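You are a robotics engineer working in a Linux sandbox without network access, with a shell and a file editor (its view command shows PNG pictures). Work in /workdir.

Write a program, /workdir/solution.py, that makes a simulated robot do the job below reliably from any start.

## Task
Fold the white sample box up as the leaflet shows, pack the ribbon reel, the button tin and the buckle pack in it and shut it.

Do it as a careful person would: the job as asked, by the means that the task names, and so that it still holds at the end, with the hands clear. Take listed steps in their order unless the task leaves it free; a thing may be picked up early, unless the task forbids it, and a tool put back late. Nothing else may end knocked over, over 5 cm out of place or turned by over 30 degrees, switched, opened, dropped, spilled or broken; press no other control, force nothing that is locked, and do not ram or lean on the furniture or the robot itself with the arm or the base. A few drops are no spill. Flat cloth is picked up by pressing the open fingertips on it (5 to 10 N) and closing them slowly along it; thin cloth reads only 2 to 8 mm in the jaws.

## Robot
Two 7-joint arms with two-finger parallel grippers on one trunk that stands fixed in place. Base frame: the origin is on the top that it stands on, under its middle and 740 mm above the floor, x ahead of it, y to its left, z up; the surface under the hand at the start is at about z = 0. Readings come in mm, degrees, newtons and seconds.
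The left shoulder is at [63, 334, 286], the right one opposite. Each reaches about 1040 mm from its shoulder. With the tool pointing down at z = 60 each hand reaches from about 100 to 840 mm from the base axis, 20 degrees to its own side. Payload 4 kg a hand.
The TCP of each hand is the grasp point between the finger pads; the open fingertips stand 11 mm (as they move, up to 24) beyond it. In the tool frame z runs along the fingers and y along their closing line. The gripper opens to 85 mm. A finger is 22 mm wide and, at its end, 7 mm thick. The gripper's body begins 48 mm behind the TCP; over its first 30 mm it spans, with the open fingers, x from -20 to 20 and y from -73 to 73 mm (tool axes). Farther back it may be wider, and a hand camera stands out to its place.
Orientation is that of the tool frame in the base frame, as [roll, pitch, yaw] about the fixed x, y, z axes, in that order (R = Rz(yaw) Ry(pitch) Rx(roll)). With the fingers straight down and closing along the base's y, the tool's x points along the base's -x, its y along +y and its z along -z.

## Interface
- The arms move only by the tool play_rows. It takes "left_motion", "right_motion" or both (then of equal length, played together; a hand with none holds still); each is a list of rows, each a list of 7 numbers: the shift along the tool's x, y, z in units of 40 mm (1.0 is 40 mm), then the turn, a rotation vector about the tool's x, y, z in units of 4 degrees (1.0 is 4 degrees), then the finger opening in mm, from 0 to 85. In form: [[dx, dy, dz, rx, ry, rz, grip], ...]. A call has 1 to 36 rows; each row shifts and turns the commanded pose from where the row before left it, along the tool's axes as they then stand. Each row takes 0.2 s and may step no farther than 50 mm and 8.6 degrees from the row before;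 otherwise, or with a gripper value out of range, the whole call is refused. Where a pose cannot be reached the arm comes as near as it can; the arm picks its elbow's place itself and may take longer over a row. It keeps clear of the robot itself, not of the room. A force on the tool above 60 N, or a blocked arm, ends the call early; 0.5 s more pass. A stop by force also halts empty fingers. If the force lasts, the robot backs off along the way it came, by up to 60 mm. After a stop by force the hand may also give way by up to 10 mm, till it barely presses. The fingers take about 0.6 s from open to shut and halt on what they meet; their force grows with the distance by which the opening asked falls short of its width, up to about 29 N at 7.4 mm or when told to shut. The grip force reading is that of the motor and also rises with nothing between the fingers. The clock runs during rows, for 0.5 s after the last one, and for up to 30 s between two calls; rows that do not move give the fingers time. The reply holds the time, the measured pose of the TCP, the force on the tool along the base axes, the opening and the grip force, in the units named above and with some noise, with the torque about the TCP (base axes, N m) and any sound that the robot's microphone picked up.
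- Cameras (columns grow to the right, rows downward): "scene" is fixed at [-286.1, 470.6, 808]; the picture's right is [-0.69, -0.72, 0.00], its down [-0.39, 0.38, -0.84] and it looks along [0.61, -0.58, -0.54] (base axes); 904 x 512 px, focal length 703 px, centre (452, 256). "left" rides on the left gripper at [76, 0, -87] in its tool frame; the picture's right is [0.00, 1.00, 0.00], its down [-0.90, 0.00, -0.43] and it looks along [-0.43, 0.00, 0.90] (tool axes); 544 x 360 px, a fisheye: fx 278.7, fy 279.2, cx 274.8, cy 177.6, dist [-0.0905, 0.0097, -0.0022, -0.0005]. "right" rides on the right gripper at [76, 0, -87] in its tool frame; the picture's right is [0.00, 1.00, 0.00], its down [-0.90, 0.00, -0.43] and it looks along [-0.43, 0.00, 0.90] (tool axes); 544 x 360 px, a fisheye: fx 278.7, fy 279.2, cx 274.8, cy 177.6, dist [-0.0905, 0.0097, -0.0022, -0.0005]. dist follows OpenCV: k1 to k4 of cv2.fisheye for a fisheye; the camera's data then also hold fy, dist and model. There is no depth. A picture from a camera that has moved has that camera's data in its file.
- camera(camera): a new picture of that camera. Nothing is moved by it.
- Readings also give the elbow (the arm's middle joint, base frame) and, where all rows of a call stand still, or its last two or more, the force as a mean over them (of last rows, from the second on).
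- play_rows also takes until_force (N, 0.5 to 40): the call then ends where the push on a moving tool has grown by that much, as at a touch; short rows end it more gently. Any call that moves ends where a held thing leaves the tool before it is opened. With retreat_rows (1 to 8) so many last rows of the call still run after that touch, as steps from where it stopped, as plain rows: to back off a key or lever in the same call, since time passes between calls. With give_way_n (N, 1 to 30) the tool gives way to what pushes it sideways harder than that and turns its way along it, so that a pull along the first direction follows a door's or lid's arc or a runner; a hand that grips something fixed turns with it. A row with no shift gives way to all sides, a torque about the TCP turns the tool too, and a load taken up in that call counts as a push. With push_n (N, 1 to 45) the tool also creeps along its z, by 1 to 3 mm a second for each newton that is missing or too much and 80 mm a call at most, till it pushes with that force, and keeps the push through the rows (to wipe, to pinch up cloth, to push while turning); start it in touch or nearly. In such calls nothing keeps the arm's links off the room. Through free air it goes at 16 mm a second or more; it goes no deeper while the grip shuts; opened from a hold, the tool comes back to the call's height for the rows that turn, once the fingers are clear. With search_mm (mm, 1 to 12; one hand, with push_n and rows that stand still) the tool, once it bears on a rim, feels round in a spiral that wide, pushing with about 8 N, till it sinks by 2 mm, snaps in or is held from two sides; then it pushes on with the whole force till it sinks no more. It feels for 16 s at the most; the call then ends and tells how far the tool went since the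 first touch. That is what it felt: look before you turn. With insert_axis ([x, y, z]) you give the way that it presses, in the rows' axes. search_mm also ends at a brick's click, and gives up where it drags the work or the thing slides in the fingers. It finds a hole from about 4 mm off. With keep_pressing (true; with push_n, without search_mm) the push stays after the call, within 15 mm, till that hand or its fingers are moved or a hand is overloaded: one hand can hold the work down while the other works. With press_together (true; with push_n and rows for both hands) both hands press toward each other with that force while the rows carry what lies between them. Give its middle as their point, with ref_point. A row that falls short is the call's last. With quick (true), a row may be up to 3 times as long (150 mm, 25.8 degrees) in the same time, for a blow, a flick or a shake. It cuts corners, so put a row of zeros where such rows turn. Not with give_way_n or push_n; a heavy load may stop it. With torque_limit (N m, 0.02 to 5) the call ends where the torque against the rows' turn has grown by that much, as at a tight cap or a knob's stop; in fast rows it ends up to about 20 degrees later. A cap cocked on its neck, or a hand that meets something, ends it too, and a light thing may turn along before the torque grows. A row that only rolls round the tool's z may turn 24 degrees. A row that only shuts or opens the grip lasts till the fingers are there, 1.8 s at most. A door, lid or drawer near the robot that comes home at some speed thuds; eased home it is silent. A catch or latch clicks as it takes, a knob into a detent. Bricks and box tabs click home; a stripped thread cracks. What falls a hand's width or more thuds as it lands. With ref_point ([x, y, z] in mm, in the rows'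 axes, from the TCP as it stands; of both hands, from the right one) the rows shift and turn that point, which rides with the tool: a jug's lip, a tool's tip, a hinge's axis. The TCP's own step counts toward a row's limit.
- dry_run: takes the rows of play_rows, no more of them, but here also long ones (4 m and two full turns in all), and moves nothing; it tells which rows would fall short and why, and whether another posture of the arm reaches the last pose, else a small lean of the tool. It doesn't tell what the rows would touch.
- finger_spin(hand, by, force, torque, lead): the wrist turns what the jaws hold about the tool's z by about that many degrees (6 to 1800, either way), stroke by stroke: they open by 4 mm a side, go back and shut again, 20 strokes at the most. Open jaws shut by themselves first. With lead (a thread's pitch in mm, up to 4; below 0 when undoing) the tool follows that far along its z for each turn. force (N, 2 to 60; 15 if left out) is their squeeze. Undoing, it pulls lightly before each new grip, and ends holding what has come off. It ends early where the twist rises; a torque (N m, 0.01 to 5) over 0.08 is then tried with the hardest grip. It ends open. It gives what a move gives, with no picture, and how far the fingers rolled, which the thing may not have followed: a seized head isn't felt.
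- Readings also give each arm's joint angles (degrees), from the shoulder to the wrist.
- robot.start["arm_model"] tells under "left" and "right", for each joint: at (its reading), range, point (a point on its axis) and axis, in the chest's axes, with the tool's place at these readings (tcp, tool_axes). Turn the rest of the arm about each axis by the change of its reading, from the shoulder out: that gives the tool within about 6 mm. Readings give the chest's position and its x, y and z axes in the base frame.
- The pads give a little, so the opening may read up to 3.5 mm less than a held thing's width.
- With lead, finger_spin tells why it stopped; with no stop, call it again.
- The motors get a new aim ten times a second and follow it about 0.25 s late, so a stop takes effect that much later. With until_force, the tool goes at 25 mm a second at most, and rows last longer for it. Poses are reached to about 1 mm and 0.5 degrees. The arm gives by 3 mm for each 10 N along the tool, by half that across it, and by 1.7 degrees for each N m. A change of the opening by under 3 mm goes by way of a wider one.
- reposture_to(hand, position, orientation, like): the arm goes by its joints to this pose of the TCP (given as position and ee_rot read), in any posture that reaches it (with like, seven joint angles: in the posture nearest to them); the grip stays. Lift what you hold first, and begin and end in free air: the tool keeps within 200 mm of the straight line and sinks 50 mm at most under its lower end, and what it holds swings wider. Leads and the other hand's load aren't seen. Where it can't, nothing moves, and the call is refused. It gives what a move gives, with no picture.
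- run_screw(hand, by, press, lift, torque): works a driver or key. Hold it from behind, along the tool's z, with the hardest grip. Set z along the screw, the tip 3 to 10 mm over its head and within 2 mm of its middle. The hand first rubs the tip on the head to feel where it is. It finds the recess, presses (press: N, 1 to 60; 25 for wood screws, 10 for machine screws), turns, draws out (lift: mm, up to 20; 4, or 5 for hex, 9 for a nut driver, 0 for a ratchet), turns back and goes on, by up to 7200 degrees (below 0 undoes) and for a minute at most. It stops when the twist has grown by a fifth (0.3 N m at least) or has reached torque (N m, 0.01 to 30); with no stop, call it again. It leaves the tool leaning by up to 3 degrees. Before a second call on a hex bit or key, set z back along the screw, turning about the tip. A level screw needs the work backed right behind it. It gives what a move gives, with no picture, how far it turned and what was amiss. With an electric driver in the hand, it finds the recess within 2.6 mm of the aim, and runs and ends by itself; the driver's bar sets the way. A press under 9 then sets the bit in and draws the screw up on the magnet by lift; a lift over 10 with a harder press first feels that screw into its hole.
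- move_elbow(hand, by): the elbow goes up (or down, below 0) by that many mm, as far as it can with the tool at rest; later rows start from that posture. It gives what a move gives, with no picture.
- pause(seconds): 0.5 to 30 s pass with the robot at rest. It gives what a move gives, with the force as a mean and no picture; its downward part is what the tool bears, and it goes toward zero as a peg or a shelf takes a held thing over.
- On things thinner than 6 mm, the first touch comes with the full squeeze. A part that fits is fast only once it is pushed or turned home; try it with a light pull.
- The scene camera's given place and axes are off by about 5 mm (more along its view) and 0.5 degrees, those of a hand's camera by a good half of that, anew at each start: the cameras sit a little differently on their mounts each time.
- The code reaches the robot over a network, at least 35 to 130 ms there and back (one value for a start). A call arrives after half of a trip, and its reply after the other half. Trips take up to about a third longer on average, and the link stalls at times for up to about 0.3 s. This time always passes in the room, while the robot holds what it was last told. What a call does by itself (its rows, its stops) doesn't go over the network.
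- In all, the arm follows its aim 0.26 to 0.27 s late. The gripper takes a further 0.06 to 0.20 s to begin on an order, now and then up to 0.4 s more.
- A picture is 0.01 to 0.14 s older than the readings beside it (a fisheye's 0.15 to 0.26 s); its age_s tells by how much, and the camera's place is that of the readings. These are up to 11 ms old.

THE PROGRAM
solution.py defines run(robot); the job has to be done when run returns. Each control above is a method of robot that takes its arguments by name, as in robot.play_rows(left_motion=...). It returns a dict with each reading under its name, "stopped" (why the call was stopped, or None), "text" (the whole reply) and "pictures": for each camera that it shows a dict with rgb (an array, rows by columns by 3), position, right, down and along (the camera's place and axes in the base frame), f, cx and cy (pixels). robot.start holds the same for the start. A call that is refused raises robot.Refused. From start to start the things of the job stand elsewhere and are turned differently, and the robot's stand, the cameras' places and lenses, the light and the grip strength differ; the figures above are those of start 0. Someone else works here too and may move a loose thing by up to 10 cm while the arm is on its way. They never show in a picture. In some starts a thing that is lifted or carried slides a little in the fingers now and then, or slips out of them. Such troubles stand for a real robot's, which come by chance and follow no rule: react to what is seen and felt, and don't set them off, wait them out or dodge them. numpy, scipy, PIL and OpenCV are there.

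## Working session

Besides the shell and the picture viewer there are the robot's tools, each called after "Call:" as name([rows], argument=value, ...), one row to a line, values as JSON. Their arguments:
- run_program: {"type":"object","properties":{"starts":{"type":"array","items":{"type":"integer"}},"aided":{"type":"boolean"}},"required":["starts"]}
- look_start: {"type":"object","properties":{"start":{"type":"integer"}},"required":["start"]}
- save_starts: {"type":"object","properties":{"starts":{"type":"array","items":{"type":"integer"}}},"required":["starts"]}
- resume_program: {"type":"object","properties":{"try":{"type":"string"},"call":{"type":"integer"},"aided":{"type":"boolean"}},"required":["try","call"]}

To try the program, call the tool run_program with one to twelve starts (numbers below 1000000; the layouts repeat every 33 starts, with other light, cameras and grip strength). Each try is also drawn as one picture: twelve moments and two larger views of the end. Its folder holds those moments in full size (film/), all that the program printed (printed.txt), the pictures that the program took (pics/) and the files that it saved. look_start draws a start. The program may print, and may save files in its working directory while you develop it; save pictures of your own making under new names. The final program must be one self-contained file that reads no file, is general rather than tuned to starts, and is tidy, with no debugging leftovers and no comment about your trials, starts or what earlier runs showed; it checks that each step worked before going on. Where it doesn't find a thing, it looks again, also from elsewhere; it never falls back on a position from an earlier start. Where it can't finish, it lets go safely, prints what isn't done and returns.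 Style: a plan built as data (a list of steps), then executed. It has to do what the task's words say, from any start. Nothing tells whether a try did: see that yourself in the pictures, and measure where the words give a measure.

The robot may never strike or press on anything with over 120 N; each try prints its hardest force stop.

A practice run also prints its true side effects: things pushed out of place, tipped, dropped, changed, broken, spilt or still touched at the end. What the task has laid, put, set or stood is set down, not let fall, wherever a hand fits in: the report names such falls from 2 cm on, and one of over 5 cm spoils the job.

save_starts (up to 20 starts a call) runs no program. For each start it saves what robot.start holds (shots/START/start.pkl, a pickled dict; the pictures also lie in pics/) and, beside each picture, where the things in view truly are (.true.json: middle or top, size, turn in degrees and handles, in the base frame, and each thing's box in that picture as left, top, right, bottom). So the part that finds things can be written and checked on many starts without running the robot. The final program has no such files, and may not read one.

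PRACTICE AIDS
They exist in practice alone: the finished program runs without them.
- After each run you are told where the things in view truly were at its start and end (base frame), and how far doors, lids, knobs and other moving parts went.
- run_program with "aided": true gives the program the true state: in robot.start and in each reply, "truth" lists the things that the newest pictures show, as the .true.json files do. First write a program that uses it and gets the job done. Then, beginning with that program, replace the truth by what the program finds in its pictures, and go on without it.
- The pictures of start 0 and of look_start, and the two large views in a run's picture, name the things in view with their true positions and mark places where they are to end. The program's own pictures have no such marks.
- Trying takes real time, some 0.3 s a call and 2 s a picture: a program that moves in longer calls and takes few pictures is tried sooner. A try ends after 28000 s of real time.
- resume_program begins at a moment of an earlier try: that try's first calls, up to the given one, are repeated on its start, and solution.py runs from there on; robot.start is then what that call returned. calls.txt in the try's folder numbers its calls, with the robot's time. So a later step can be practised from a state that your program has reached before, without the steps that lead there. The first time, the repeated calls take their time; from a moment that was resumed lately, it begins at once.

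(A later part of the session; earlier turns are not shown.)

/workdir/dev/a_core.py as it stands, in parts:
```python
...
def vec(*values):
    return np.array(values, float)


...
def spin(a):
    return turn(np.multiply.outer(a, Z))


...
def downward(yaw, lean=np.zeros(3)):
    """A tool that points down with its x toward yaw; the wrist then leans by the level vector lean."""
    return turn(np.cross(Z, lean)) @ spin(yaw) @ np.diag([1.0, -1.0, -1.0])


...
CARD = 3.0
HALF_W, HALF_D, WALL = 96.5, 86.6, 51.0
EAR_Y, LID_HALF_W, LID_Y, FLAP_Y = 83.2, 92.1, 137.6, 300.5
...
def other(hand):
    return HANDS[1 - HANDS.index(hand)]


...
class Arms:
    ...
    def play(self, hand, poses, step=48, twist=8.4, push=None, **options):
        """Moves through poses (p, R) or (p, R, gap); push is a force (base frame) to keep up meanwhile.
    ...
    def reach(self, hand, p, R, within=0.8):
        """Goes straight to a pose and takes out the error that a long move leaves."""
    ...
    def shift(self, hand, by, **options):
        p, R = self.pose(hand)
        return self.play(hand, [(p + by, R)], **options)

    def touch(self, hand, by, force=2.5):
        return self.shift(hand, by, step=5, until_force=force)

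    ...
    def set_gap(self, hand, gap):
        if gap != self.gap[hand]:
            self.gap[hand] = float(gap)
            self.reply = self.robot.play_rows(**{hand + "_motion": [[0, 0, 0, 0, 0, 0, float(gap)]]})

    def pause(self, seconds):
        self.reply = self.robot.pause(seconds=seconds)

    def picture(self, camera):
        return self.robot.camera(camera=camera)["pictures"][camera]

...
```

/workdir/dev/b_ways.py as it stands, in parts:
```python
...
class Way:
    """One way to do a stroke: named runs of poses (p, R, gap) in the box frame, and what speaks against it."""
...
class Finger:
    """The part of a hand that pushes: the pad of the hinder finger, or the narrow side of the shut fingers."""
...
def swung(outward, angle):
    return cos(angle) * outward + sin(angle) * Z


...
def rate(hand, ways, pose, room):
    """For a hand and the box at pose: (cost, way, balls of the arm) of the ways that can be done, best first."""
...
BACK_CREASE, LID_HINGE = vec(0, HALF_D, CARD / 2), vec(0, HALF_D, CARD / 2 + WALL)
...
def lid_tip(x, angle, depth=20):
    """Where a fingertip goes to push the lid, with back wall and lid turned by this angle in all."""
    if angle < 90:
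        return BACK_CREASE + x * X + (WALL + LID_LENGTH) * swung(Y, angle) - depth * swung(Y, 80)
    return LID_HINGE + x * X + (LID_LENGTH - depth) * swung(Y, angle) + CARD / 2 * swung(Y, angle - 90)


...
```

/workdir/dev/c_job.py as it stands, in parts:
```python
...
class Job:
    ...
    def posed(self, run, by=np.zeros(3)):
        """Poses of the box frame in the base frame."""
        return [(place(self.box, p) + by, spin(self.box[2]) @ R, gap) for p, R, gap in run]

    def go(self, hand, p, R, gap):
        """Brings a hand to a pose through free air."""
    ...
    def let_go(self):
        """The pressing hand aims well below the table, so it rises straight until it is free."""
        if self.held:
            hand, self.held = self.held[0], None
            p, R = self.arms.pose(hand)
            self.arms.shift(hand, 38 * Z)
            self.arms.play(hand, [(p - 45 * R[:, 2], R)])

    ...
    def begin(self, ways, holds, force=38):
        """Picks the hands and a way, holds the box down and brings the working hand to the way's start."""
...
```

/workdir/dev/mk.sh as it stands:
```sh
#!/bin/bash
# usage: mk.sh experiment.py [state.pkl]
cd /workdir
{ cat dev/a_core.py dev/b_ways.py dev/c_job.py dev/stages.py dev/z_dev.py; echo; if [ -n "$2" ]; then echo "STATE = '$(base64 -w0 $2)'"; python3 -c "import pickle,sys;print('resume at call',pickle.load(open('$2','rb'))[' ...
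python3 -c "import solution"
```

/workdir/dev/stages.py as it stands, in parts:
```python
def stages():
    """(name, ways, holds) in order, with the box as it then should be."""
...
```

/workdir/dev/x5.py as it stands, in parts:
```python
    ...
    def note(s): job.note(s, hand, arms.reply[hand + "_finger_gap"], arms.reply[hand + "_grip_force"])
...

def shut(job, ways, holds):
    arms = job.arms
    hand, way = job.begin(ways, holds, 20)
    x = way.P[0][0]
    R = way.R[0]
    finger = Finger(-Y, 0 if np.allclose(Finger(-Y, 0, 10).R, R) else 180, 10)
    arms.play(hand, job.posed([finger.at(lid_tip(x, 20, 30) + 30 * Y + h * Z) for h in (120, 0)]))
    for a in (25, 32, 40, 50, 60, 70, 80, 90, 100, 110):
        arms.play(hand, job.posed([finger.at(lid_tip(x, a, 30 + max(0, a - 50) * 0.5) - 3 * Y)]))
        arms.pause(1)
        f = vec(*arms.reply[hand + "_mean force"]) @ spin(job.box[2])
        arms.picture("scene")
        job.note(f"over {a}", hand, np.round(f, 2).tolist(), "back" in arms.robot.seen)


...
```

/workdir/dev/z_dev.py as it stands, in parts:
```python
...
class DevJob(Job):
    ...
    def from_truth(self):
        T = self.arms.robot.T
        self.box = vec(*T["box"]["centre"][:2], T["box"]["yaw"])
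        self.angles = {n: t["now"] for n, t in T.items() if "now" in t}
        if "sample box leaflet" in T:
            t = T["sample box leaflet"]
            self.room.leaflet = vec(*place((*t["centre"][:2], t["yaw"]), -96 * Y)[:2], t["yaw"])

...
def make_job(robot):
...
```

Call:
resume_program(try="042_start33", call=145, aided=true)

```text
start 33: the program ran to its end; ended at 343 s after 59 calls; force stops 0; side effects: trim box front is still touched; trim box roll is still touched; trim box lid is still touched; picture: runs/044_start33/film.png
truly, at the start (base frame, mm): white sample box middle [462.0, -267.0, 2.0], turned 12.0 degrees; ribbon reel middle [793.0, -621.0, 19.0], turned 44.0 degrees; white sample box inside top [461.0, -265.0, 3.0], turned 12.0 degrees; button tin middle [735.0, -559.0, 18.0], turned 44.0 degrees; buckle pack middle [667.0, -488.0, 18.0], turned 44.0 degrees; sample box leaflet middle [281.0, -534.0, 133.0], turned 152.0 degrees; white sample box left front ear middle [366.0, -402.0, 2.0], turned to -0.0 degrees (shut 90.0, open 0.0); white sample box left side middle [342.0, -292.0, 2.0], turned to 0.0 degrees (shut 90.0, open 0.0); white sample box right lid wing middle [525.0, -26.0, 2.0], turned to 0.0 degrees (shut 90.0, open 0.0); white sample box wall top middle [491.0, -405.0, 2.0], turned to -0.0 degrees (shut 90.0, open 0.0); white sample box inner wall middle [497.0, -433.0, 2.0], turned to -0.0 degrees (shut 90.0, open 0.0); white sample box front wall middle [485.0, -377.0, 2.0], turned to -0.0 degrees (shut 90.0, open 0.0); white sample box right back ear middle [558.0, -132.0, 2.0], turned to 0.0 degrees (shut 90.0, open 0.0); white sample box lid middle [416.0, -52.0, 2.0], turned to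 -0.0 degrees (shut 90.0, open 0.0); white sample box lid flap middle [395.0, 48.0, 2.0], turned to 0.0 degrees (shut 90.0, open 0.0); white sample box back wall middle [438.0, -157.0, 2.0], turned to -0.0 degrees (shut 90.0, open 0.0)
truly, at the end (base frame, mm): white sample box middle [461.0, -267.0, 2.0], turned 13.0 degrees; ribbon reel middle [793.0, -621.0, 19.0], turned 44.0 degrees; white sample box inside top [461.0, -265.0, 4.0], turned 13.0 degrees; button tin middle [735.0, -559.0, 18.0], turned 44.0 degrees; buckle pack middle [667.0, -488.0, 18.0], turned 44.0 degrees; white sample box lid middle [447.0, -207.0, 124.0], turned to 42.5 degrees (shut 90.0, open 0.0); white sample box wall top middle [480.0, -348.0, 53.0], turned to 87.3 degrees (shut 90.0, open 0.0); white sample box left lid wing middle [363.0, -245.0, 118.0], turned to 94.7 degrees (shut 90.0, open 0.0); white sample box lid flap middle [460.0, -263.0, 187.0], turned to 86.6 degrees (shut 90.0, open 0.0); white sample box front wall middle [480.0, -351.0, 27.0], turned to 89.4 degrees (shut 90.0, open 0.0); white sample box right side middle [555.0, -245.0, 28.0], turned to 89.1 degrees (shut 90.0, open 0.0); white sample box right lid wing middle [540.0, -205.0, 118.0], turned to 93.9 degrees (shut 90.0, open 0.0); white sample box left back ear middle [376.0, -200.0, 29.0], turned to 88.5 degrees (shut 90.0, open 0.0); white sample box back wall middle [440.0, -176.0, 27.0], turned to 75.0 degrees (shut 90.0, open 0.0); white sample box left side middle [366.0, -288.0, 28.0], turned to 89.1 degrees (shut 90.0, open 0.0); white sample box right back ear middle [509.0, -170.0, 28.0], turned to 88.5 degrees (shut 90.0, open 0.0)
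truly, parts that move: white sample box left front ear turns from 90 (shut) to 0 (open) degrees: -0 at the start, -0 to -0 on the way, -0 at the end; white sample box left side turns from 90 (shut) to 0 (open) degrees: 0 at the start, 0 to 90 on the way, 89.1 at the end; white sample box right lid wing turns from 90 (shut) to 0 (open) degrees: 0 at the start, 0 to 97.4 on the way, 93.9 at the end; white sample box wall top turns from 90 (shut) to 0 (open) degrees: -0 at the start, -0 to 88.2 on the way, 87.3 at the end; white sample box inner wall turns from 90 (shut) to 0 (open) degrees: -0 at the start, -0 to 91.9 on the way, 91.9 at the end; white sample box front wall turns from 90 (shut) to 0 (open) degrees: -0 at the start, -0 to 89.5 on the way, 89.4 at the end; white sample box right back ear turns from 90 (shut) to 0 (open) degrees: 0 at the start, 0 to 88.5 on the way, 88.5 at the end; white sample box lid turns from 90 (shut) to 0 (open) degrees: -0 at the start, -0 to 43.5 on the way, 42.5 at the end
[12 t288] gripped right tcp[ 88.7 255.   37.2] F[ 0.9  1.4 -0.1] H[-0.3  0.3 19.3] 3.2 | 462 -265 13  rw=96 lw=95 flap=87 rbe=83 lbe=79 rs=90 ls=90 inner=91 top=88 front=89
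[13 t288] swing right tcp[ 87.  240.5  85.7] F[ 2.2  3.3 -2.2] H[-1.3  0.  19.6] 3.2 | 461 -265 13  lid=3 back=15
[14 t290] swing right tcp[ 87.5 207.8 131. ] F[ 2.6  5.8 -2.4] H[-0.1 -1.1 19.9] 3.7 | 462 -266 12 tilt2 rw=94 lid=16 back=22
[15 t290] swing right tcp[ 88.2 165.7 161.3] F[ 1.5  3.7 -2.5] H[ 0.3 -2.6 20.1] 3.3 | 464 -268 11 tilt4 rw=91 lid=33 back=25 lbe=81
[16 t292] swing right tcp[ 89.2 114.4 181.7] F[4.2 4.  1.3] H[ 0.7 -3.9 20.5] 3.7 | 466 -270 10 tilt4 lid=36 back=40 rbe=85 lbe=85
[17 t296] over right tcp[ 88.8 114.2 181.5] F[3.6 4.1 1.3] H[-0.  -4.  20.7] [2.99, 4.72, 1.32] | 465 -269 11 tilt3 lid=34 back=43
[19 t300] away right tcp[ 81.2  89.8 222. ] F[ 0.1  0.8 -0.9] H[ 0.2 -0.9 19.8] | 462 -266 13  rw=94 lid=10 back=12 rbe=83
=== saved back at call 21
[32 t321] over 25 left tcp[-45.2 288.7  84.6] F[ 0.3  0.8 -0.2] H[ 0.7 -0.3 19.1] [0.09, 0.09, 0.06] True | 461 -266 13  lid=15 back=15
[35 t323] over 32 left tcp[-45.3 275.9 108.6] F[-0.6 -0.1  0.2] H[ 0.7 -0.1 18.4] [-0.03, 0.11, -0.06] True | 461 -266 13  lid=18 back=19
[38 t326] over 40 left tcp[-44.8 258.4 132.5] F[-0.6 -0.4 -0.3] H[ 1.  -0.7 19. ] [-0.05, 0.31, -0.02] True | 461 -266 13  lid=21 back=24
[41 t328] over 50 left tcp[-45.  232.6 157.6] F[-0.6  0.2  1.4] H[ 1.  -1.9 18.6] [0.17, 0.44, -0.2] True | 461 -266 13 tilt1 lid=27 back=29
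[44 t331] over 60 left tcp[-45.4 199.1 176. ] F[ 0.4  0.2 -0.3] H[ 0.6 -0.6 18.7] [-0.22, 0.34, -0.11] True | 461 -266 13 tilt1 lid=32 back=35
[47 t333] over 70 left tcp[-44.5 166.  186.4] F[0.3 0.4 0.5] H[ 0.5 -1.5 18.7] [-0.05, 0.55, -0.15] True | 461 -266 13 tilt1 lid=37 back=41 rbe=85
[50 t336] over 80 left tcp[-44.4 128.3 190.5] F[ 0.5 -0.1  0.3] H[-1.6 -1.2 20.5] [0.16, 0.92, 0.52] True | 461 -266 13 tilt1 lid=42 back=50
[53 t338] over 90 left tcp[-45.3 100.3 188.7] F[0.8 1.1 0.6] H[-0.8 -0.4 20. ] [-0.13, 0.82, 0.76] True | 461 -267 13 tilt1 back=60 rbe=87 lbe=87
[56 t341] over 100 left tcp[-44.7  81.9 182.2] F[0.4 0.6 1.8] H[-0.4 -1.4 19.5] [0.24, 0.62, 0.66] True | 461 -267 13  lid=43 back=67
[59 t343] over 110 left tcp[-45.5  63.  172.9] F[-0.2  0.4  1.4] H[-1.3 -1.2 20.4] [-0.19, 0.66, 0.68] True | 461 -267 13  back=75
```

```bash
cd /workdir && grep -n "flap=" runs/042_start*/printed.txt | cut -c1-200; python3 - <<'E'
s=open('dev/x4.py').read()
s=s[:s.index("def shut(")]+'''
def reflap(job, ways, holds):
    arms = job.arms
    hand, way = job.begin(ways, holds, 20)
    over = way.runs["over"]
    arms.play(hand, job.posed([(over[0][0] + 15 * Y + h * Z, *over[0][1:]) for h in (30, 0)]))
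    for k in range(0, len(over), 3):
        arms.play(hand, job.posed(over[k:k + 3]))
        job.note("over", hand, arms.reply[hand + "_finger_gap"])
    arms.play(hand, job.posed(over[-1:]))
    arms.pause(4)
    job.note("over", hand, arms.reply[hand + "_finger_gap"], arms.reply[hand + "_mean force"], over[-1][0])
    arms.picture(hand); arms.picture(other(hand))
    arms.play(hand, job.posed(way.runs["away"]))
    job.note("away", hand)


def shut(job, ways, holds):
    arms = job.arms
    hand, way = job.begin(ways, holds, 20)
    x = way.P[0][0]
    finger = Finger(-Y, 0 if np.allclose(Finger(-Y, 0, 10).R, way.R[0]) else 180, 10)
    arms.play(hand, job.posed([finger.at(lid_tip(x, 20, 30) + 30 * Y + h * Z) for h in (120, 0)]))
    arms.play(hand, job.posed([finger.at(lid_tip(x, a, 30 + max(0, a - 50) * 0.5) - 3 * Y) for a in (25, 32, 40, 50, 60, 70, 80, 90, 100)]))
    def at(a, s):
        return finger.at(LID_HINGE + x * X + s * swung(Y, a) + CARD / 2 * swung(Y, a - 90))
    for a, s in ((110, 90), (116, 65), (122, 45), (130, 40), (140, 42), (150, 45), (0, 0), (158, 48), (164, 52), (168, 55), (172, 60), (176, 65), (180, 75)):
        if not s:
            job.let_go(); continue
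        stopped = arms.play(hand, job.posed([at(a, s)]), until_force=12)
        arms.pause(0.5)
        f = vec(*arms.reply[hand + "_mean force"]) @ spin(job.box[2])
        arms.picture("scene")
        job.note(f"over {a}", hand, np.round(f, 2).tolist(), stopped)
    arms.picture(other(hand))
    arms.shift(hand, 100 * Z)
    arms.pause(3); arms.picture("scene")
    job.note("free", hand)


def run(robot):
    job = make_job(robot); job.from_truth()
    S = stages()
    reflap(job, *S[7][1:])
    for name, ways, holds in S[-2:]:
        job.from_truth()
        globals()[name](job, ways, holds)
'''
open('dev/x5.py','w').write(s)
E
dev/mk.sh x5.py
```

```text
runs/042_start0/printed.txt:32:[118 t196] lifted left tcp[ 42.4 300.7  48.5] F[-0.  -0.1 -0.4] H[-2.5 -0.2 37.3] [ 2.1 -0.7 -2.6] | 460 -266 12  flap=6
runs/042_start0/printed.txt:34:[126 t204] lifted left tcp[ 42.7 298.3  47.2] F[0.8 6.4 1.5] H[-2.5  0.4 37.5] [ 2.1 -0.3 -3. ] | 460 -267 12  flap=50
runs/042_start0/printed.txt:35:[129 t212] over left tcp[ 39.6 254.9  35. ] F[-0.8 -0.5  3.1] H[-1.5  0.5 37.7] [-1.12, -0.57, 3.08] | 460 -267 12  flap=168
runs/042_start0/printed.txt:36:[130 t214] away left tcp[ 41.1 297.3  87.9] F[-0.2  0.6  0.5] H[-1.5 -0.5 37.3] | 460 -267 12  flap=98
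runs/042_start33/printed.txt:29:[100 t185] lifted left tcp[-41.4 300.9  49.3] F[-0.2  9.7  3.6] H[ 1.2 -0.  36.1] [ 0.1 -1.1 -0.6] | 458 -263 12  flap=42
runs/042_start33/printed.txt:30:[103 t194] over left tcp[-39.2 255.3  34.6] F[ 1.1 -2.2  3.7] H[ 0.1  0.4 36.4] [1.4, -1.11, 3.3] | 458 -263 12  flap=152
runs/042_start33/printed.txt:31:[104 t195] away left tcp[-41.8 296.6  86.9] F[-0.4  1.2  0.2] H[ 1.4  1.7 36.4] | 458 -263 12  flap=88
```

Call:
resume_program(try="042_start33", call=145, aided=true)

```text
start 33: the program ran to its end; ended at 387 s after 91 calls; force stops 0; side effects: trim box lid is still touched; picture: runs/045_start33/film.png
truly, at the start (base frame, mm): white sample box middle [462.0, -267.0, 2.0], turned 12.0 degrees; ribbon reel middle [793.0, -621.0, 19.0], turned 44.0 degrees; white sample box inside top [461.0, -265.0, 3.0], turned 12.0 degrees; button tin middle [735.0, -559.0, 18.0], turned 44.0 degrees; buckle pack middle [667.0, -488.0, 18.0], turned 44.0 degrees; sample box leaflet middle [281.0, -534.0, 133.0], turned 152.0 degrees; white sample box left front ear middle [366.0, -402.0, 2.0], turned to -0.0 degrees (shut 90.0, open 0.0); white sample box left side middle [342.0, -292.0, 2.0], turned to 0.0 degrees (shut 90.0, open 0.0); white sample box right lid wing middle [525.0, -26.0, 2.0], turned to 0.0 degrees (shut 90.0, open 0.0); white sample box wall top middle [491.0, -405.0, 2.0], turned to -0.0 degrees (shut 90.0, open 0.0); white sample box inner wall middle [497.0, -433.0, 2.0], turned to -0.0 degrees (shut 90.0, open 0.0); white sample box front wall middle [485.0, -377.0, 2.0], turned to -0.0 degrees (shut 90.0, open 0.0); white sample box right back ear middle [558.0, -132.0, 2.0], turned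 to 0.0 degrees (shut 90.0, open 0.0); white sample box lid middle [416.0, -52.0, 2.0], turned to -0.0 degrees (shut 90.0, open 0.0); white sample box lid flap middle [395.0, 48.0, 2.0], turned to 0.0 degrees (shut 90.0, open 0.0); white sample box back wall middle [438.0, -157.0, 2.0], turned to -0.0 degrees (shut 90.0, open 0.0)
truly, at the end (base frame, mm): white sample box middle [469.0, -297.0, 2.0], turned 16.0 degrees; ribbon reel middle [793.0, -621.0, 19.0], turned 44.0 degrees; white sample box inside top [469.0, -295.0, 3.0], turned 16.0 degrees; button tin middle [735.0, -559.0, 18.0], turned 44.0 degrees; buckle pack middle [667.0, -488.0, 18.0], turned 44.0 degrees; white sample box lid flap middle [488.0, -363.0, 76.0], turned to 100.1 degrees (shut 90.0, open 0.0); white sample box wall top middle [493.0, -377.0, 53.0], turned to 87.2 degrees (shut 90.0, open 0.0); white sample box right lid wing middle [556.0, -269.0, 57.0], turned to 94.0 degrees (shut 90.0, open 0.0); white sample box inner wall middle [491.0, -373.0, 28.0], turned to 92.0 degrees (shut 90.0, open 0.0); white sample box front wall middle [493.0, -380.0, 27.0], turned to 89.4 degrees (shut 90.0, open 0.0); white sample box lid middle [466.0, -286.0, 75.0], turned to 78.1 degrees (shut 90.0, open 0.0); white sample box right side middle [562.0, -270.0, 27.0], turned to 89.4 degrees (shut 90.0, open 0.0); white sample box left lid wing middle [382.0, -319.0, 57.0], turned to 94.7 degrees (shut 90.0, open 0.0); white sample box left back ear middle [381.0, -235.0, 27.0], turned to 89.3 degrees (shut 90.0, open 0.0); white sample box back wall middle [445.0, -212.0, 27.0], turned to 86.1 degrees (shut 90.0, open 0.0); white sample box left front ear middle [428.0, -396.0, 27.0], turned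 to 89.6 degrees (shut 90.0, open 0.0)
truly, parts that move: white sample box left front ear turns from 90 (shut) to 0 (open) degrees: -0 at the start, -0 to 89.6 on the way, 89.6 at the end; white sample box left side turns from 90 (shut) to 0 (open) degrees: 0 at the start, 0 to 90 on the way, 89.4 at the end; white sample box right lid wing turns from 90 (shut) to 0 (open) degrees: 0 at the start, 0 to 97.4 on the way, 94 at the end; white sample box wall top turns from 90 (shut) to 0 (open) degrees: -0 at the start, -0 to 88.2 on the way, 87.2 at the end; white sample box inner wall turns from 90 (shut) to 0 (open) degrees: -0 at the start, -0 to 92 on the way, 92 at the end; white sample box front wall turns from 90 (shut) to 0 (open) degrees: -0 at the start, -0 to 89.5 on the way, 89.4 at the end; white sample box right back ear turns from 90 (shut) to 0 (open) degrees: 0 at the start, 0 to 90 on the way, 90 at the end; white sample box lid turns from 90 (shut) to 0 (open) degrees: -0 at the start, -0.1 to 91.3 on the way, 78.1 at the end
8.8 296.9  88.2] F[-0.5  0.2 -0.2] H[-0.6  0.8 18.7] | 462 -263 13  flap=101
[31 t320] gripped right tcp[ 88.4 254.9  39.6] F[1.8 0.6 0.3] H[-1.1 -0.4 20.2] 2.6 | 462 -265 13  lfe=90 front=89
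[32 t321] swing right tcp[ 87.1 239.8  86.4] F[ 2.3  4.6 -1.5] H[-1.   1.1 18.9] 2.8 | 461 -265 13  rw=96 lid=3 back=15
[33 t322] swing right tcp[ 87.6 208.5 128.9] F[ 1.9  4.9 -1.4] H[-0.9 -0.5 19.8] 3.8 | 462 -266 13 tilt1 lid=15
[34 t323] swing right tcp[ 88.1 163.7 163.1] F[ 1.2  3.5 -2.4] H[-1.  -1.5 21. ] 3.2 | 464 -268 11 tilt4 rw=91 lid=32 lbe=81
[35 t324] swing right tcp[ 89.2 116.5 181.2] F[4.2 4.2 1.2] H[-0.1 -3.9 19. ] 3.6 | 466 -269 10 tilt3 rbe=86 lbe=85
[36 t329] over right tcp[ 88.5 115.9 181.5] F[2.9 2.7 0.6] H[ 0.4 -3.9 19.9] [2.92, 4.68, 1.52] | 465 -269 11 tilt3 lid=28
[38 t332] away right tcp[ 82.8  89.5 221.2] F[-0.  -0.6  0.4] H[-0.3 -1.5 18.7] | 462 -266 13  rw=94 lid=9 back=13 rbe=83 lbe=84
=== saved back at call 40
[52 t356] over 110 left tcp[-44.9  73.  160. ] F[0.3 0.8 0.3] H[ 0.9 -0.2 17.7] [0.01, 0.43, 0.69] False | 461 -266 13  lid=36 back=79 lbe=89
[55 t359] over 116 left tcp[-45.   74.4 132.7] F[0.4 1.  0.5] H[ 0.9 -1.2 18.4] [-0.18, 0.45, 0.0] False | 461 -266 13  lid=32 back=86
[58 t362] over 122 left tcp[-44.1  79.2 113.8] F[-0.9  1.   1.5] H[ 0.9 -1.2 17.7] [-0.08, 1.19, 1.33] False | 461 -266 13  back=90
[61 t364] over 130 left tcp[-44.8  76.5 106.5] F[1.2 1.2 3.9] H[ 1.  -0.4 17.7] [0.41, 1.41, 3.16] False | 461 -266 13  lid=39
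[64 t366] over 140 left tcp[-44.8  71.2 101.8] F[0.1 1.8 2.8] H[ 0.6 -1.4 18. ] [-0.2, 2.01, 2.51] False | 461 -266 13  lid=48
[67 t368] over 150 left tcp[-46.1  63.8  97.8] F[-0.2  2.1  1.1] H[ 0.6 -1.  18.9] [0.14, 2.45, 1.55] False | 461 -267 13  lid=58
[72 t372] over 158 left tcp[-44.6  57.6  93.1] F[-1.   0.7  2.9] [-0.3, 0.62, 2.29] False | 463 -272 14  lid=64 rbe=90
[75 t374] over 164 left tcp[-44.4  51.7  90.2] F[ 0.4 -0.6  2.5] [0.3, 0.27, 2.3] False | 464 -276 14  lid=69
[78 t376] over 168 left tcp[-45.8  48.9  86.8] F[0.4 0.6 2.4] [0.81, 0.75, 1.99] False | 464 -277 14  lid=74
[81 t378] over 172 left tcp[-44.9  42.2  84.5] F[-0.4 -0.   2.3] [-0.49, -0.38, 2.22] False | 465 -281 15  lid=78
[84 t380] over 176 left tcp[-44.3  38.8  80.6] F[-1.5  1.8  4.2] [-0.1, 1.5, 4.25] False | 466 -283 15  lid=85
[87 t382] over 180 left tcp[-44.1  25.7  78.6] F[0.3 2.4 6.1] [-0.19, 2.18, 7.33] False | 470 -295 15  lid=91
[91 t387] free left tcp[-46.9  24.7 173.9] F[ 0.2 -0.   0.1] | 469 -297 16  lid=78 back=86
```

```bash
cd /workdir && head -8 runs/045_start33/printed.txt | cut -c1-250; cat > dev/x6.py <<'E'
def flap_ways(swing=60):
    ways = []
    for x in (0, -40, 40):
        for roll in (90, -90):
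            R = downward(roll + 90)
            def at(a, gap, up=0):
                crease = BACK_CREASE + x * X + (FLAP_Y - HALF_D + 1) * swung(Y, a)
                return crease + (16 + 24 + up) * Z, R, gap
            ways.append(Way(0, near=[at(0, 40, 50), at(0, 40)], swing=[at(a, 0) for a in np.linspace(0, swing, 9)], away=[at(swing, 60), at(swing, 60, 50)]))
    return ways


def back(job, ways, holds):
    arms = job.arms
    hand, way = job.begin(flap_ways(SWING), holds, 20)
    arms.play(hand, job.posed(way.runs["near"]))
    arms.set_gap(hand, 0)
    job.note("gripped", hand, arms.reply[hand + "_finger_gap"])
    for k in range(1, len(way.runs["swing"]), 4):
        arms.play(hand, job.posed(way.runs["swing"][k:k + 4]))
        arms.picture("scene")
        job.note("swing", hand, arms.reply[hand + "_finger_gap"])
    arms.pause(3)
    arms.set_gap(hand, 60)
    arms.play(hand, job.posed(way.runs["away"]))
    job.let_go()
    arms.picture("scene")
    job.note("away", hand)


def shut(job, ways, holds):
    arms = job.arms
    ways = [w for w in ways if w.P[0][0] == 0] or ways
    hand, way = job.begin(ways, holds, 20)
    x = way.P[0][0]
    finger = Finger(-Y, 0 if np.allclose(Finger(-Y, 0, 10).R, way.R[0]) else 180, 10)
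    arms.play(hand, job.posed([finger.at(lid_tip(x, 20, 20) + 70 * Y + h * Z) for h in (140, 0)]))
    arms.play(hand, job.posed([finger.at(lid_tip(x, a, 30 + max(0, a - 50) * 0.5) - 3 * Y) for a in (25, 32, 40, 50, 60, 70, 80, 90, 100)]))
    def at(a, s):
        return finger.at(LID_HINGE + x * X + s * swung(Y, a) + CARD / 2 * swung(Y, a - 90))
    def look(what, h=hand):
        arms.pause(0.5)
        f = vec(*arms.reply[h + "_mean force"]) @ spin(job.box[2])
        arms.picture("scene")
        job.note(what, h, np.round(f, 2).tolist())
    arms.play(hand, job.posed([at(a, s) for a, s in ((110, 90), (116, 65), (122, 45), (130, 42), (140, 42))])); look("140")
    guide = other(hand)
    job.let_go()
    options = []
    for roll in (0, 180, 90, -90):
        g = Finger(Y, roll, 25)
        if roll % 180: g.reach[1] += 7
        crease = LID_HINGE + (FLAP_Y - LID_Y) * swung(Y, 162)
        sweep = [g.at(crease + 30 * swung(Y, a) + CARD / 2 * swung(Y, a - 90)) for a in np.arange(190, 268, 11)]
        options.append(Way(0 if roll % 180 == 0 else 1, near=[(sweep[0][0] + vec(0, -60, 0), g.R, 0.0)], sweep=sweep))
    gw = rate(guide, options, job.box, job.room)[0][1]
    job.go(guide, *job.posed(gw.runs["near"])[0])
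    arms.play(hand, job.posed([at(a, s) for a, s in ((150, 44), (156, 45), (161, 46))])); look("161")
    job.from_truth()
    arms.play(guide, job.posed(gw.runs["sweep"])); look("guided", guide)
    arms.picture(guide)
    for a in (165, 169, 172):
        arms.play(hand, job.posed([at(a, 46)]), until_force=10); look(str(a))
    arms.shift(guide, spin(job.box[2]) @ vec(0, -50, 20)); look("guide off")
    for a in (176, 181):
        arms.play(hand, job.posed([at(a, 46)]), until_force=10); look(str(a))
    arms.shift(hand, 40 * Z); arms.pause(3); look("free")
    job.from_truth()
    arms.play(hand, job.posed([(at(180, 145)[0] + 60 * Z, finger.R, 0)]))
    arms.touch(hand, -70 * Z, 8); look("front press")
    arms.pause(20); look("held")
    arms.shift(hand, 60 * Z); arms.pause(1); look("free")
    arms.pause(15); look("later")


SWING = 60
def run(robot):
    job = make_job(robot); job.from_truth()
    S = stages()
    for name, ways, holds in S[-2:]:
        job.from_truth()
        globals()[name](job, ways, holds)
E
dev/mk.sh x6.py
```

```text
[12 t282] over left tcp[ 39.4 284.9  58.6] F[-0.1  0.3 -0.3] H[-1.9 -0.3 18.5] 37.0 | 462 -263 13  rw=97 lw=95 flap=94 rbe=83 lbe=79 rs=90 ls=90 inner=91 top=88
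[13 t283] over left tcp[ 41.  270.6  54.6] F[0.6 1.6 1. ] H[-1.   0.2 18.8] 37.0 | 462 -263 13  flap=120
[14 t284] over left tcp[ 40.4 258.3  42.7] F[0.3 0.2 3.1] H[-1.   0.2 18.1] 37.0 | 462 -263 13  flap=152
[15 t285] over left tcp[ 40.4 255.1  35.5] F[ 1.  -0.3  2.7] H[-1.4  0.6 17.9] 37.0 | 462 -263 13  flap=167
[17 t291] over left tcp[ 39.8 256.1  33.7] F[ 1.  -0.1  2.4] H[-0.7 -0.4 19. ] 37.0 [1.1, -0.25, 3.04] [ 40.  256.   34.3] | 462 -263 13  flap=169
[20 t292] away left tcp[ 38.8 296.9  88.2] F[-0.5  0.2 -0.2] H[-0.6  0.8 18.7] | 462 -263 13  flap=101
[31 t320] gripped right tcp[ 88.4 254.9  39.6] F[1.8 0.6 0.3] H[-1.1 -0.4 20.2] 2.6 | 462 -265 13  lfe=90 front=89
[32 t321] swing right tcp[ 87.1 239.8  86.4] F[ 2.3  4.6 -1.5] H[-1.   1.1 18.9] 2.8 | 461 -265 13  rw=96 lid=3 back=15
```

Call:
resume_program(try="042_start33", call=145, aided=true)

```text
start 33: the program ran to its end; ended at 387 s after 78 calls; force stops 0; side effects: none; picture: runs/046_start33/film.png
truly, at the start (base frame, mm): white sample box middle [462.0, -267.0, 2.0], turned 12.0 degrees; ribbon reel middle [793.0, -621.0, 19.0], turned 44.0 degrees; white sample box inside top [461.0, -265.0, 3.0], turned 12.0 degrees; button tin middle [735.0, -559.0, 18.0], turned 44.0 degrees; buckle pack middle [667.0, -488.0, 18.0], turned 44.0 degrees; sample box leaflet middle [281.0, -534.0, 133.0], turned 152.0 degrees; white sample box left front ear middle [366.0, -402.0, 2.0], turned to -0.0 degrees (shut 90.0, open 0.0); white sample box left side middle [342.0, -292.0, 2.0], turned to 0.0 degrees (shut 90.0, open 0.0); white sample box right lid wing middle [525.0, -26.0, 2.0], turned to 0.0 degrees (shut 90.0, open 0.0); white sample box wall top middle [491.0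, -405.0, 2.0], turned to -0.0 degrees (shut 90.0, open 0.0); white sample box inner wall middle [497.0, -433.0, 2.0], turned to -0.0 degrees (shut 90.0, open 0.0); white sample box front wall middle [485.0, -377.0, 2.0], turned to -0.0 degrees (shut 90.0, open 0.0); white sample box right back ear middle [558.0, -132.0, 2.0], turned to 0.0 degrees (shut 90.0, open 0.0); white sample box lid middle [416.0, -52.0, 2.0], turned to -0.0 degrees (shut 90.0, open 0.0); white sample box lid flap middle [395.0, 48.0, 2.0], turned to 0.0 degrees (shut 90.0, open 0.0); white sample box back wall middle [438.0, -157.0, 2.0], turned to -0.0 degrees (shut 90.0, open 0.0)
truly, at the end (base frame, mm): white sample box middle [463.0, -271.0, 2.0], turned 14.0 degrees; ribbon reel middle [793.0, -621.0, 19.0], turned 44.0 degrees; white sample box inside top [462.0, -269.0, 3.0], turned 14.0 degrees; button tin middle [735.0, -559.0, 18.0], turned 44.0 degrees; buckle pack middle [667.0, -488.0, 18.0], turned 44.0 degrees; white sample box wall top middle [483.0, -352.0, 53.0], turned to 85.8 degrees (shut 90.0, open 0.0); white sample box front wall middle [483.0, -355.0, 27.0], turned to 89.4 degrees (shut 90.0, open 0.0); white sample box inner wall middle [482.0, -348.0, 28.0], turned to 93.4 degrees (shut 90.0, open 0.0); white sample box lid flap middle [481.0, -344.0, 30.0], turned to 86.7 degrees (shut 90.0, open 0.0); white sample box lid middle [461.0, -264.0, 52.0], turned to 93.0 degrees (shut 90.0, open 0.0); white sample box left lid wing middle [374.0, -289.0, 32.0], turned to 94.7 degrees (shut 90.0, open 0.0); white sample box left side middle [369.0, -294.0, 27.0], turned to 89.5 degrees (shut 90.0, open 0.0); white sample box left back ear middle [376.0, -206.0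, 27.0], turned to 89.4 degrees (shut 90.0, open 0.0); white sample box right lid wing middle [548.0, -246.0, 32.0], turned to 97.3 degrees (shut 90.0, open 0.0); white sample box back wall middle [442.0, -186.0, 27.0], turned to 87.6 degrees (shut 90.0, open 0.0); white sample box right side middle [556.0, -248.0, 27.0], turned to 89.5 degrees (shut 90.0, open 0.0)
truly, parts that move: white sample box left front ear turns from 90 (shut) to 0 (open) degrees: -0 at the start, -0 to -0 on the way, -0 at the end; white sample box left side turns from 90 (shut) to 0 (open) degrees: 0 at the start, 0 to 90 on the way, 89.5 at the end; white sample box right lid wing turns from 90 (shut) to 0 (open) degrees: 0 at the start, 0 to 97.4 on the way, 97.3 at the end; white sample box wall top turns from 90 (shut) to 0 (open) degrees: -0 at the start, -0 to 88.2 on the way, 85.8 at the end; white sample box inner wall turns from 90 (shut) to 0 (open) degrees: -0 at the start, -0 to 93.4 on the way, 93.4 at the end; white sample box front wall turns from 90 (shut) to 0 (open) degrees: -0 at the start, -0 to 89.5 on the way, 89.4 at the end; white sample box right back ear turns from 90 (shut) to 0 (open) degrees: 0 at the start, 0 to 91.2 on the way, 89.4 at the end; white sample box lid turns from 90 (shut) to 0 (open) degrees: -0 at the start, -0.1 to 93.1 on the way, 93 at the end
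[11 t279] gripped left tcp[ -1.1 301.1  41. ] F[ 0.8 -2.8 -0.7] H[-1.   0.5 19.7] 3.2 | 461 -264 13  rw=97 lw=95 flap=89 rbe=83 lbe=79 rs=90 ls=90 inner=91 top=88 front=89
[13 t280] swing left tcp[ -0.8 272.1 145.9] F[-0.3 -3.9 -3.5] H[-1.1  2.  19.5] 3.2 | 461 -264 12  lid=12 flap=57 back=20
[15 t282] swing left tcp[ -0.1 195.7 225.5] F[-1.8 -1.3 -7.7] H[ 0.6  1.7 22.2] 3.2 | 462 -264 12 tilt3 lid=36 flap=24 back=27 lbe=81 inner=93 top=86
[21 t291] away left tcp[  1.3 193.9 280.3] F[ 0.3 -0.3 -0.3] | 462 -263 12  lid=8 flap=52 back=11 lbe=84
[32 t308] 140 left tcp[-44.2  70.6 103.8] F[1.2 1.4 3.7] H[ 0.7 -1.1 18.4] [0.77, 1.35, 3.7] | 461 -264 12  lid=47 flap=63 back=90 rbe=90 lbe=90
[38 t317] 161 left tcp[-44.9  59.3  90.5] F[0.6 0.2 2.6] [0.35, 0.69, 2.68] | 463 -268 13  lid=67
[41 t320] guided right tcp[ -0.3 -91.1  90. ] F[ 0.4 -1.1  0.2] [0.26, -1.07, 0.17] | 463 -267 13  lid=68 flap=104
[45 t322] 165 left tcp[-44.2  57.5  90.4] F[-0.3  2.7  4.4] [0.47, 2.81, 4.25] | 463 -271 14  flap=110
[48 t325] 169 left tcp[-44.2  55.5  87.9] F[0.5 3.3 6.9] [0.73, 2.81, 7.44] | 464 -272 14  lid=72 flap=114
[51 t327] 172 left tcp[-44.1  55.   85.9] F[ 0.5  2.9 12.5] [0.29, 2.74, 11.78] | 464 -272 14  lid=75 flap=118
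[54 t329] guide off left tcp[-44.5  55.7  79.9] F[ 1.  -0.3  3.7] [1.1, 0.2, 4.75] | 464 -272 14  lid=88 flap=91
[57 t331] 176 left tcp[-44.8  55.8  79.8] F[ 1.7 -0.3  6.2] [1.39, -0.48, 5.57] | 463 -272 14  back=89
[60 t333] 181 left tcp[-45.   54.2  78. ] F[ 1.2  0.3 10.5] [0.83, 0.77, 10.25] | 463 -272 14  lid=92 flap=88
[64 t338] free left tcp[-47.2  56.7 109.5] F[-0.4 -1.  -0.5] [-0.06, -0.42, -0.24] | 462 -271 14  
[68 t345] front press left tcp[-44.  -44.8  74.2] F[ 0.4 -0.2  1. ] [-0.22, 0.26, 1.13] | 463 -271 14  
[71 t366] held left tcp[-44.  -44.8  74.2] F[0.1 0.3 0.3] [0.03, 0.3, 0.76] | 463 -271 14  
[75 t370] free left tcp[-43.7 -43.9 134.1] F[0.7 0.6 0. ] [0.06, 0.02, 0.2] | 463 -271 14  flap=87
[78 t387] later left tcp[-43.7 -43.9 134.1] F[-0.2 -0.  -0.4] [0.1, -0.02, -0.07] | 463 -271 14
```

```bash
cd /workdir; ls; ls dev dev/tmp; wc -l dev/*.py; cat dev/mk.sh; cat dev/last.sh
```

```text
dev
pics
runs
shots
solution.py
start0
tmp
dev:
a_core.py
arms.pkl
b_ways.py
c_job.py
e1.py
e2.py
e3.py
e4.py
kin.py
last.sh
layouts.py
lib0.py
lib1.py
mk.sh
stages.py
vis.py
x1.py
x2.py
x3.py
x4.py
x5.py
x6.py
z_dev.py
  429 dev/a_core.py
  222 dev/b_ways.py
  141 dev/c_job.py
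   26 dev/e1.py
   26 dev/e2.py
   29 dev/e3.py
   12 dev/e4.py
   38 dev/kin.py
   11 dev/layouts.py
   40 dev/lib0.py
   66 dev/lib1.py
   23 dev/stages.py
   17 dev/vis.py
   81 dev/x1.py
   13 dev/x2.py
   25 dev/x3.py
   89 dev/x4.py
  105 dev/x5.py
   82 dev/x6.py
   88 dev/z_dev.py
 1563 total
#!/bin/bash
# usage: mk.sh experiment.py [state.pkl]
cd /workdir
{ cat dev/a_core.py dev/b_ways.py dev/c_job.py dev/stages.py dev/z_dev.py; echo; if [ -n "$2" ]; then echo "STATE = '$(base64 -w0 $2)'"; python3 -c "import pickle,sys;print('resume at call',pickle.load(open('$2','rb'))['count'],file=sys.stderr)"; else echo "STATE = None"; fi; cat dev/$1; } > solution.py
python3 -c "import solution"
#!/bin/bash
d=$(ls -d /workdir/runs/* | tail -${2:-1}); for x in $d; do echo $x; cut -c1-${1:-220} $x/printed.txt; donels: cannot access 'dev/tmp': No such file or directory
```

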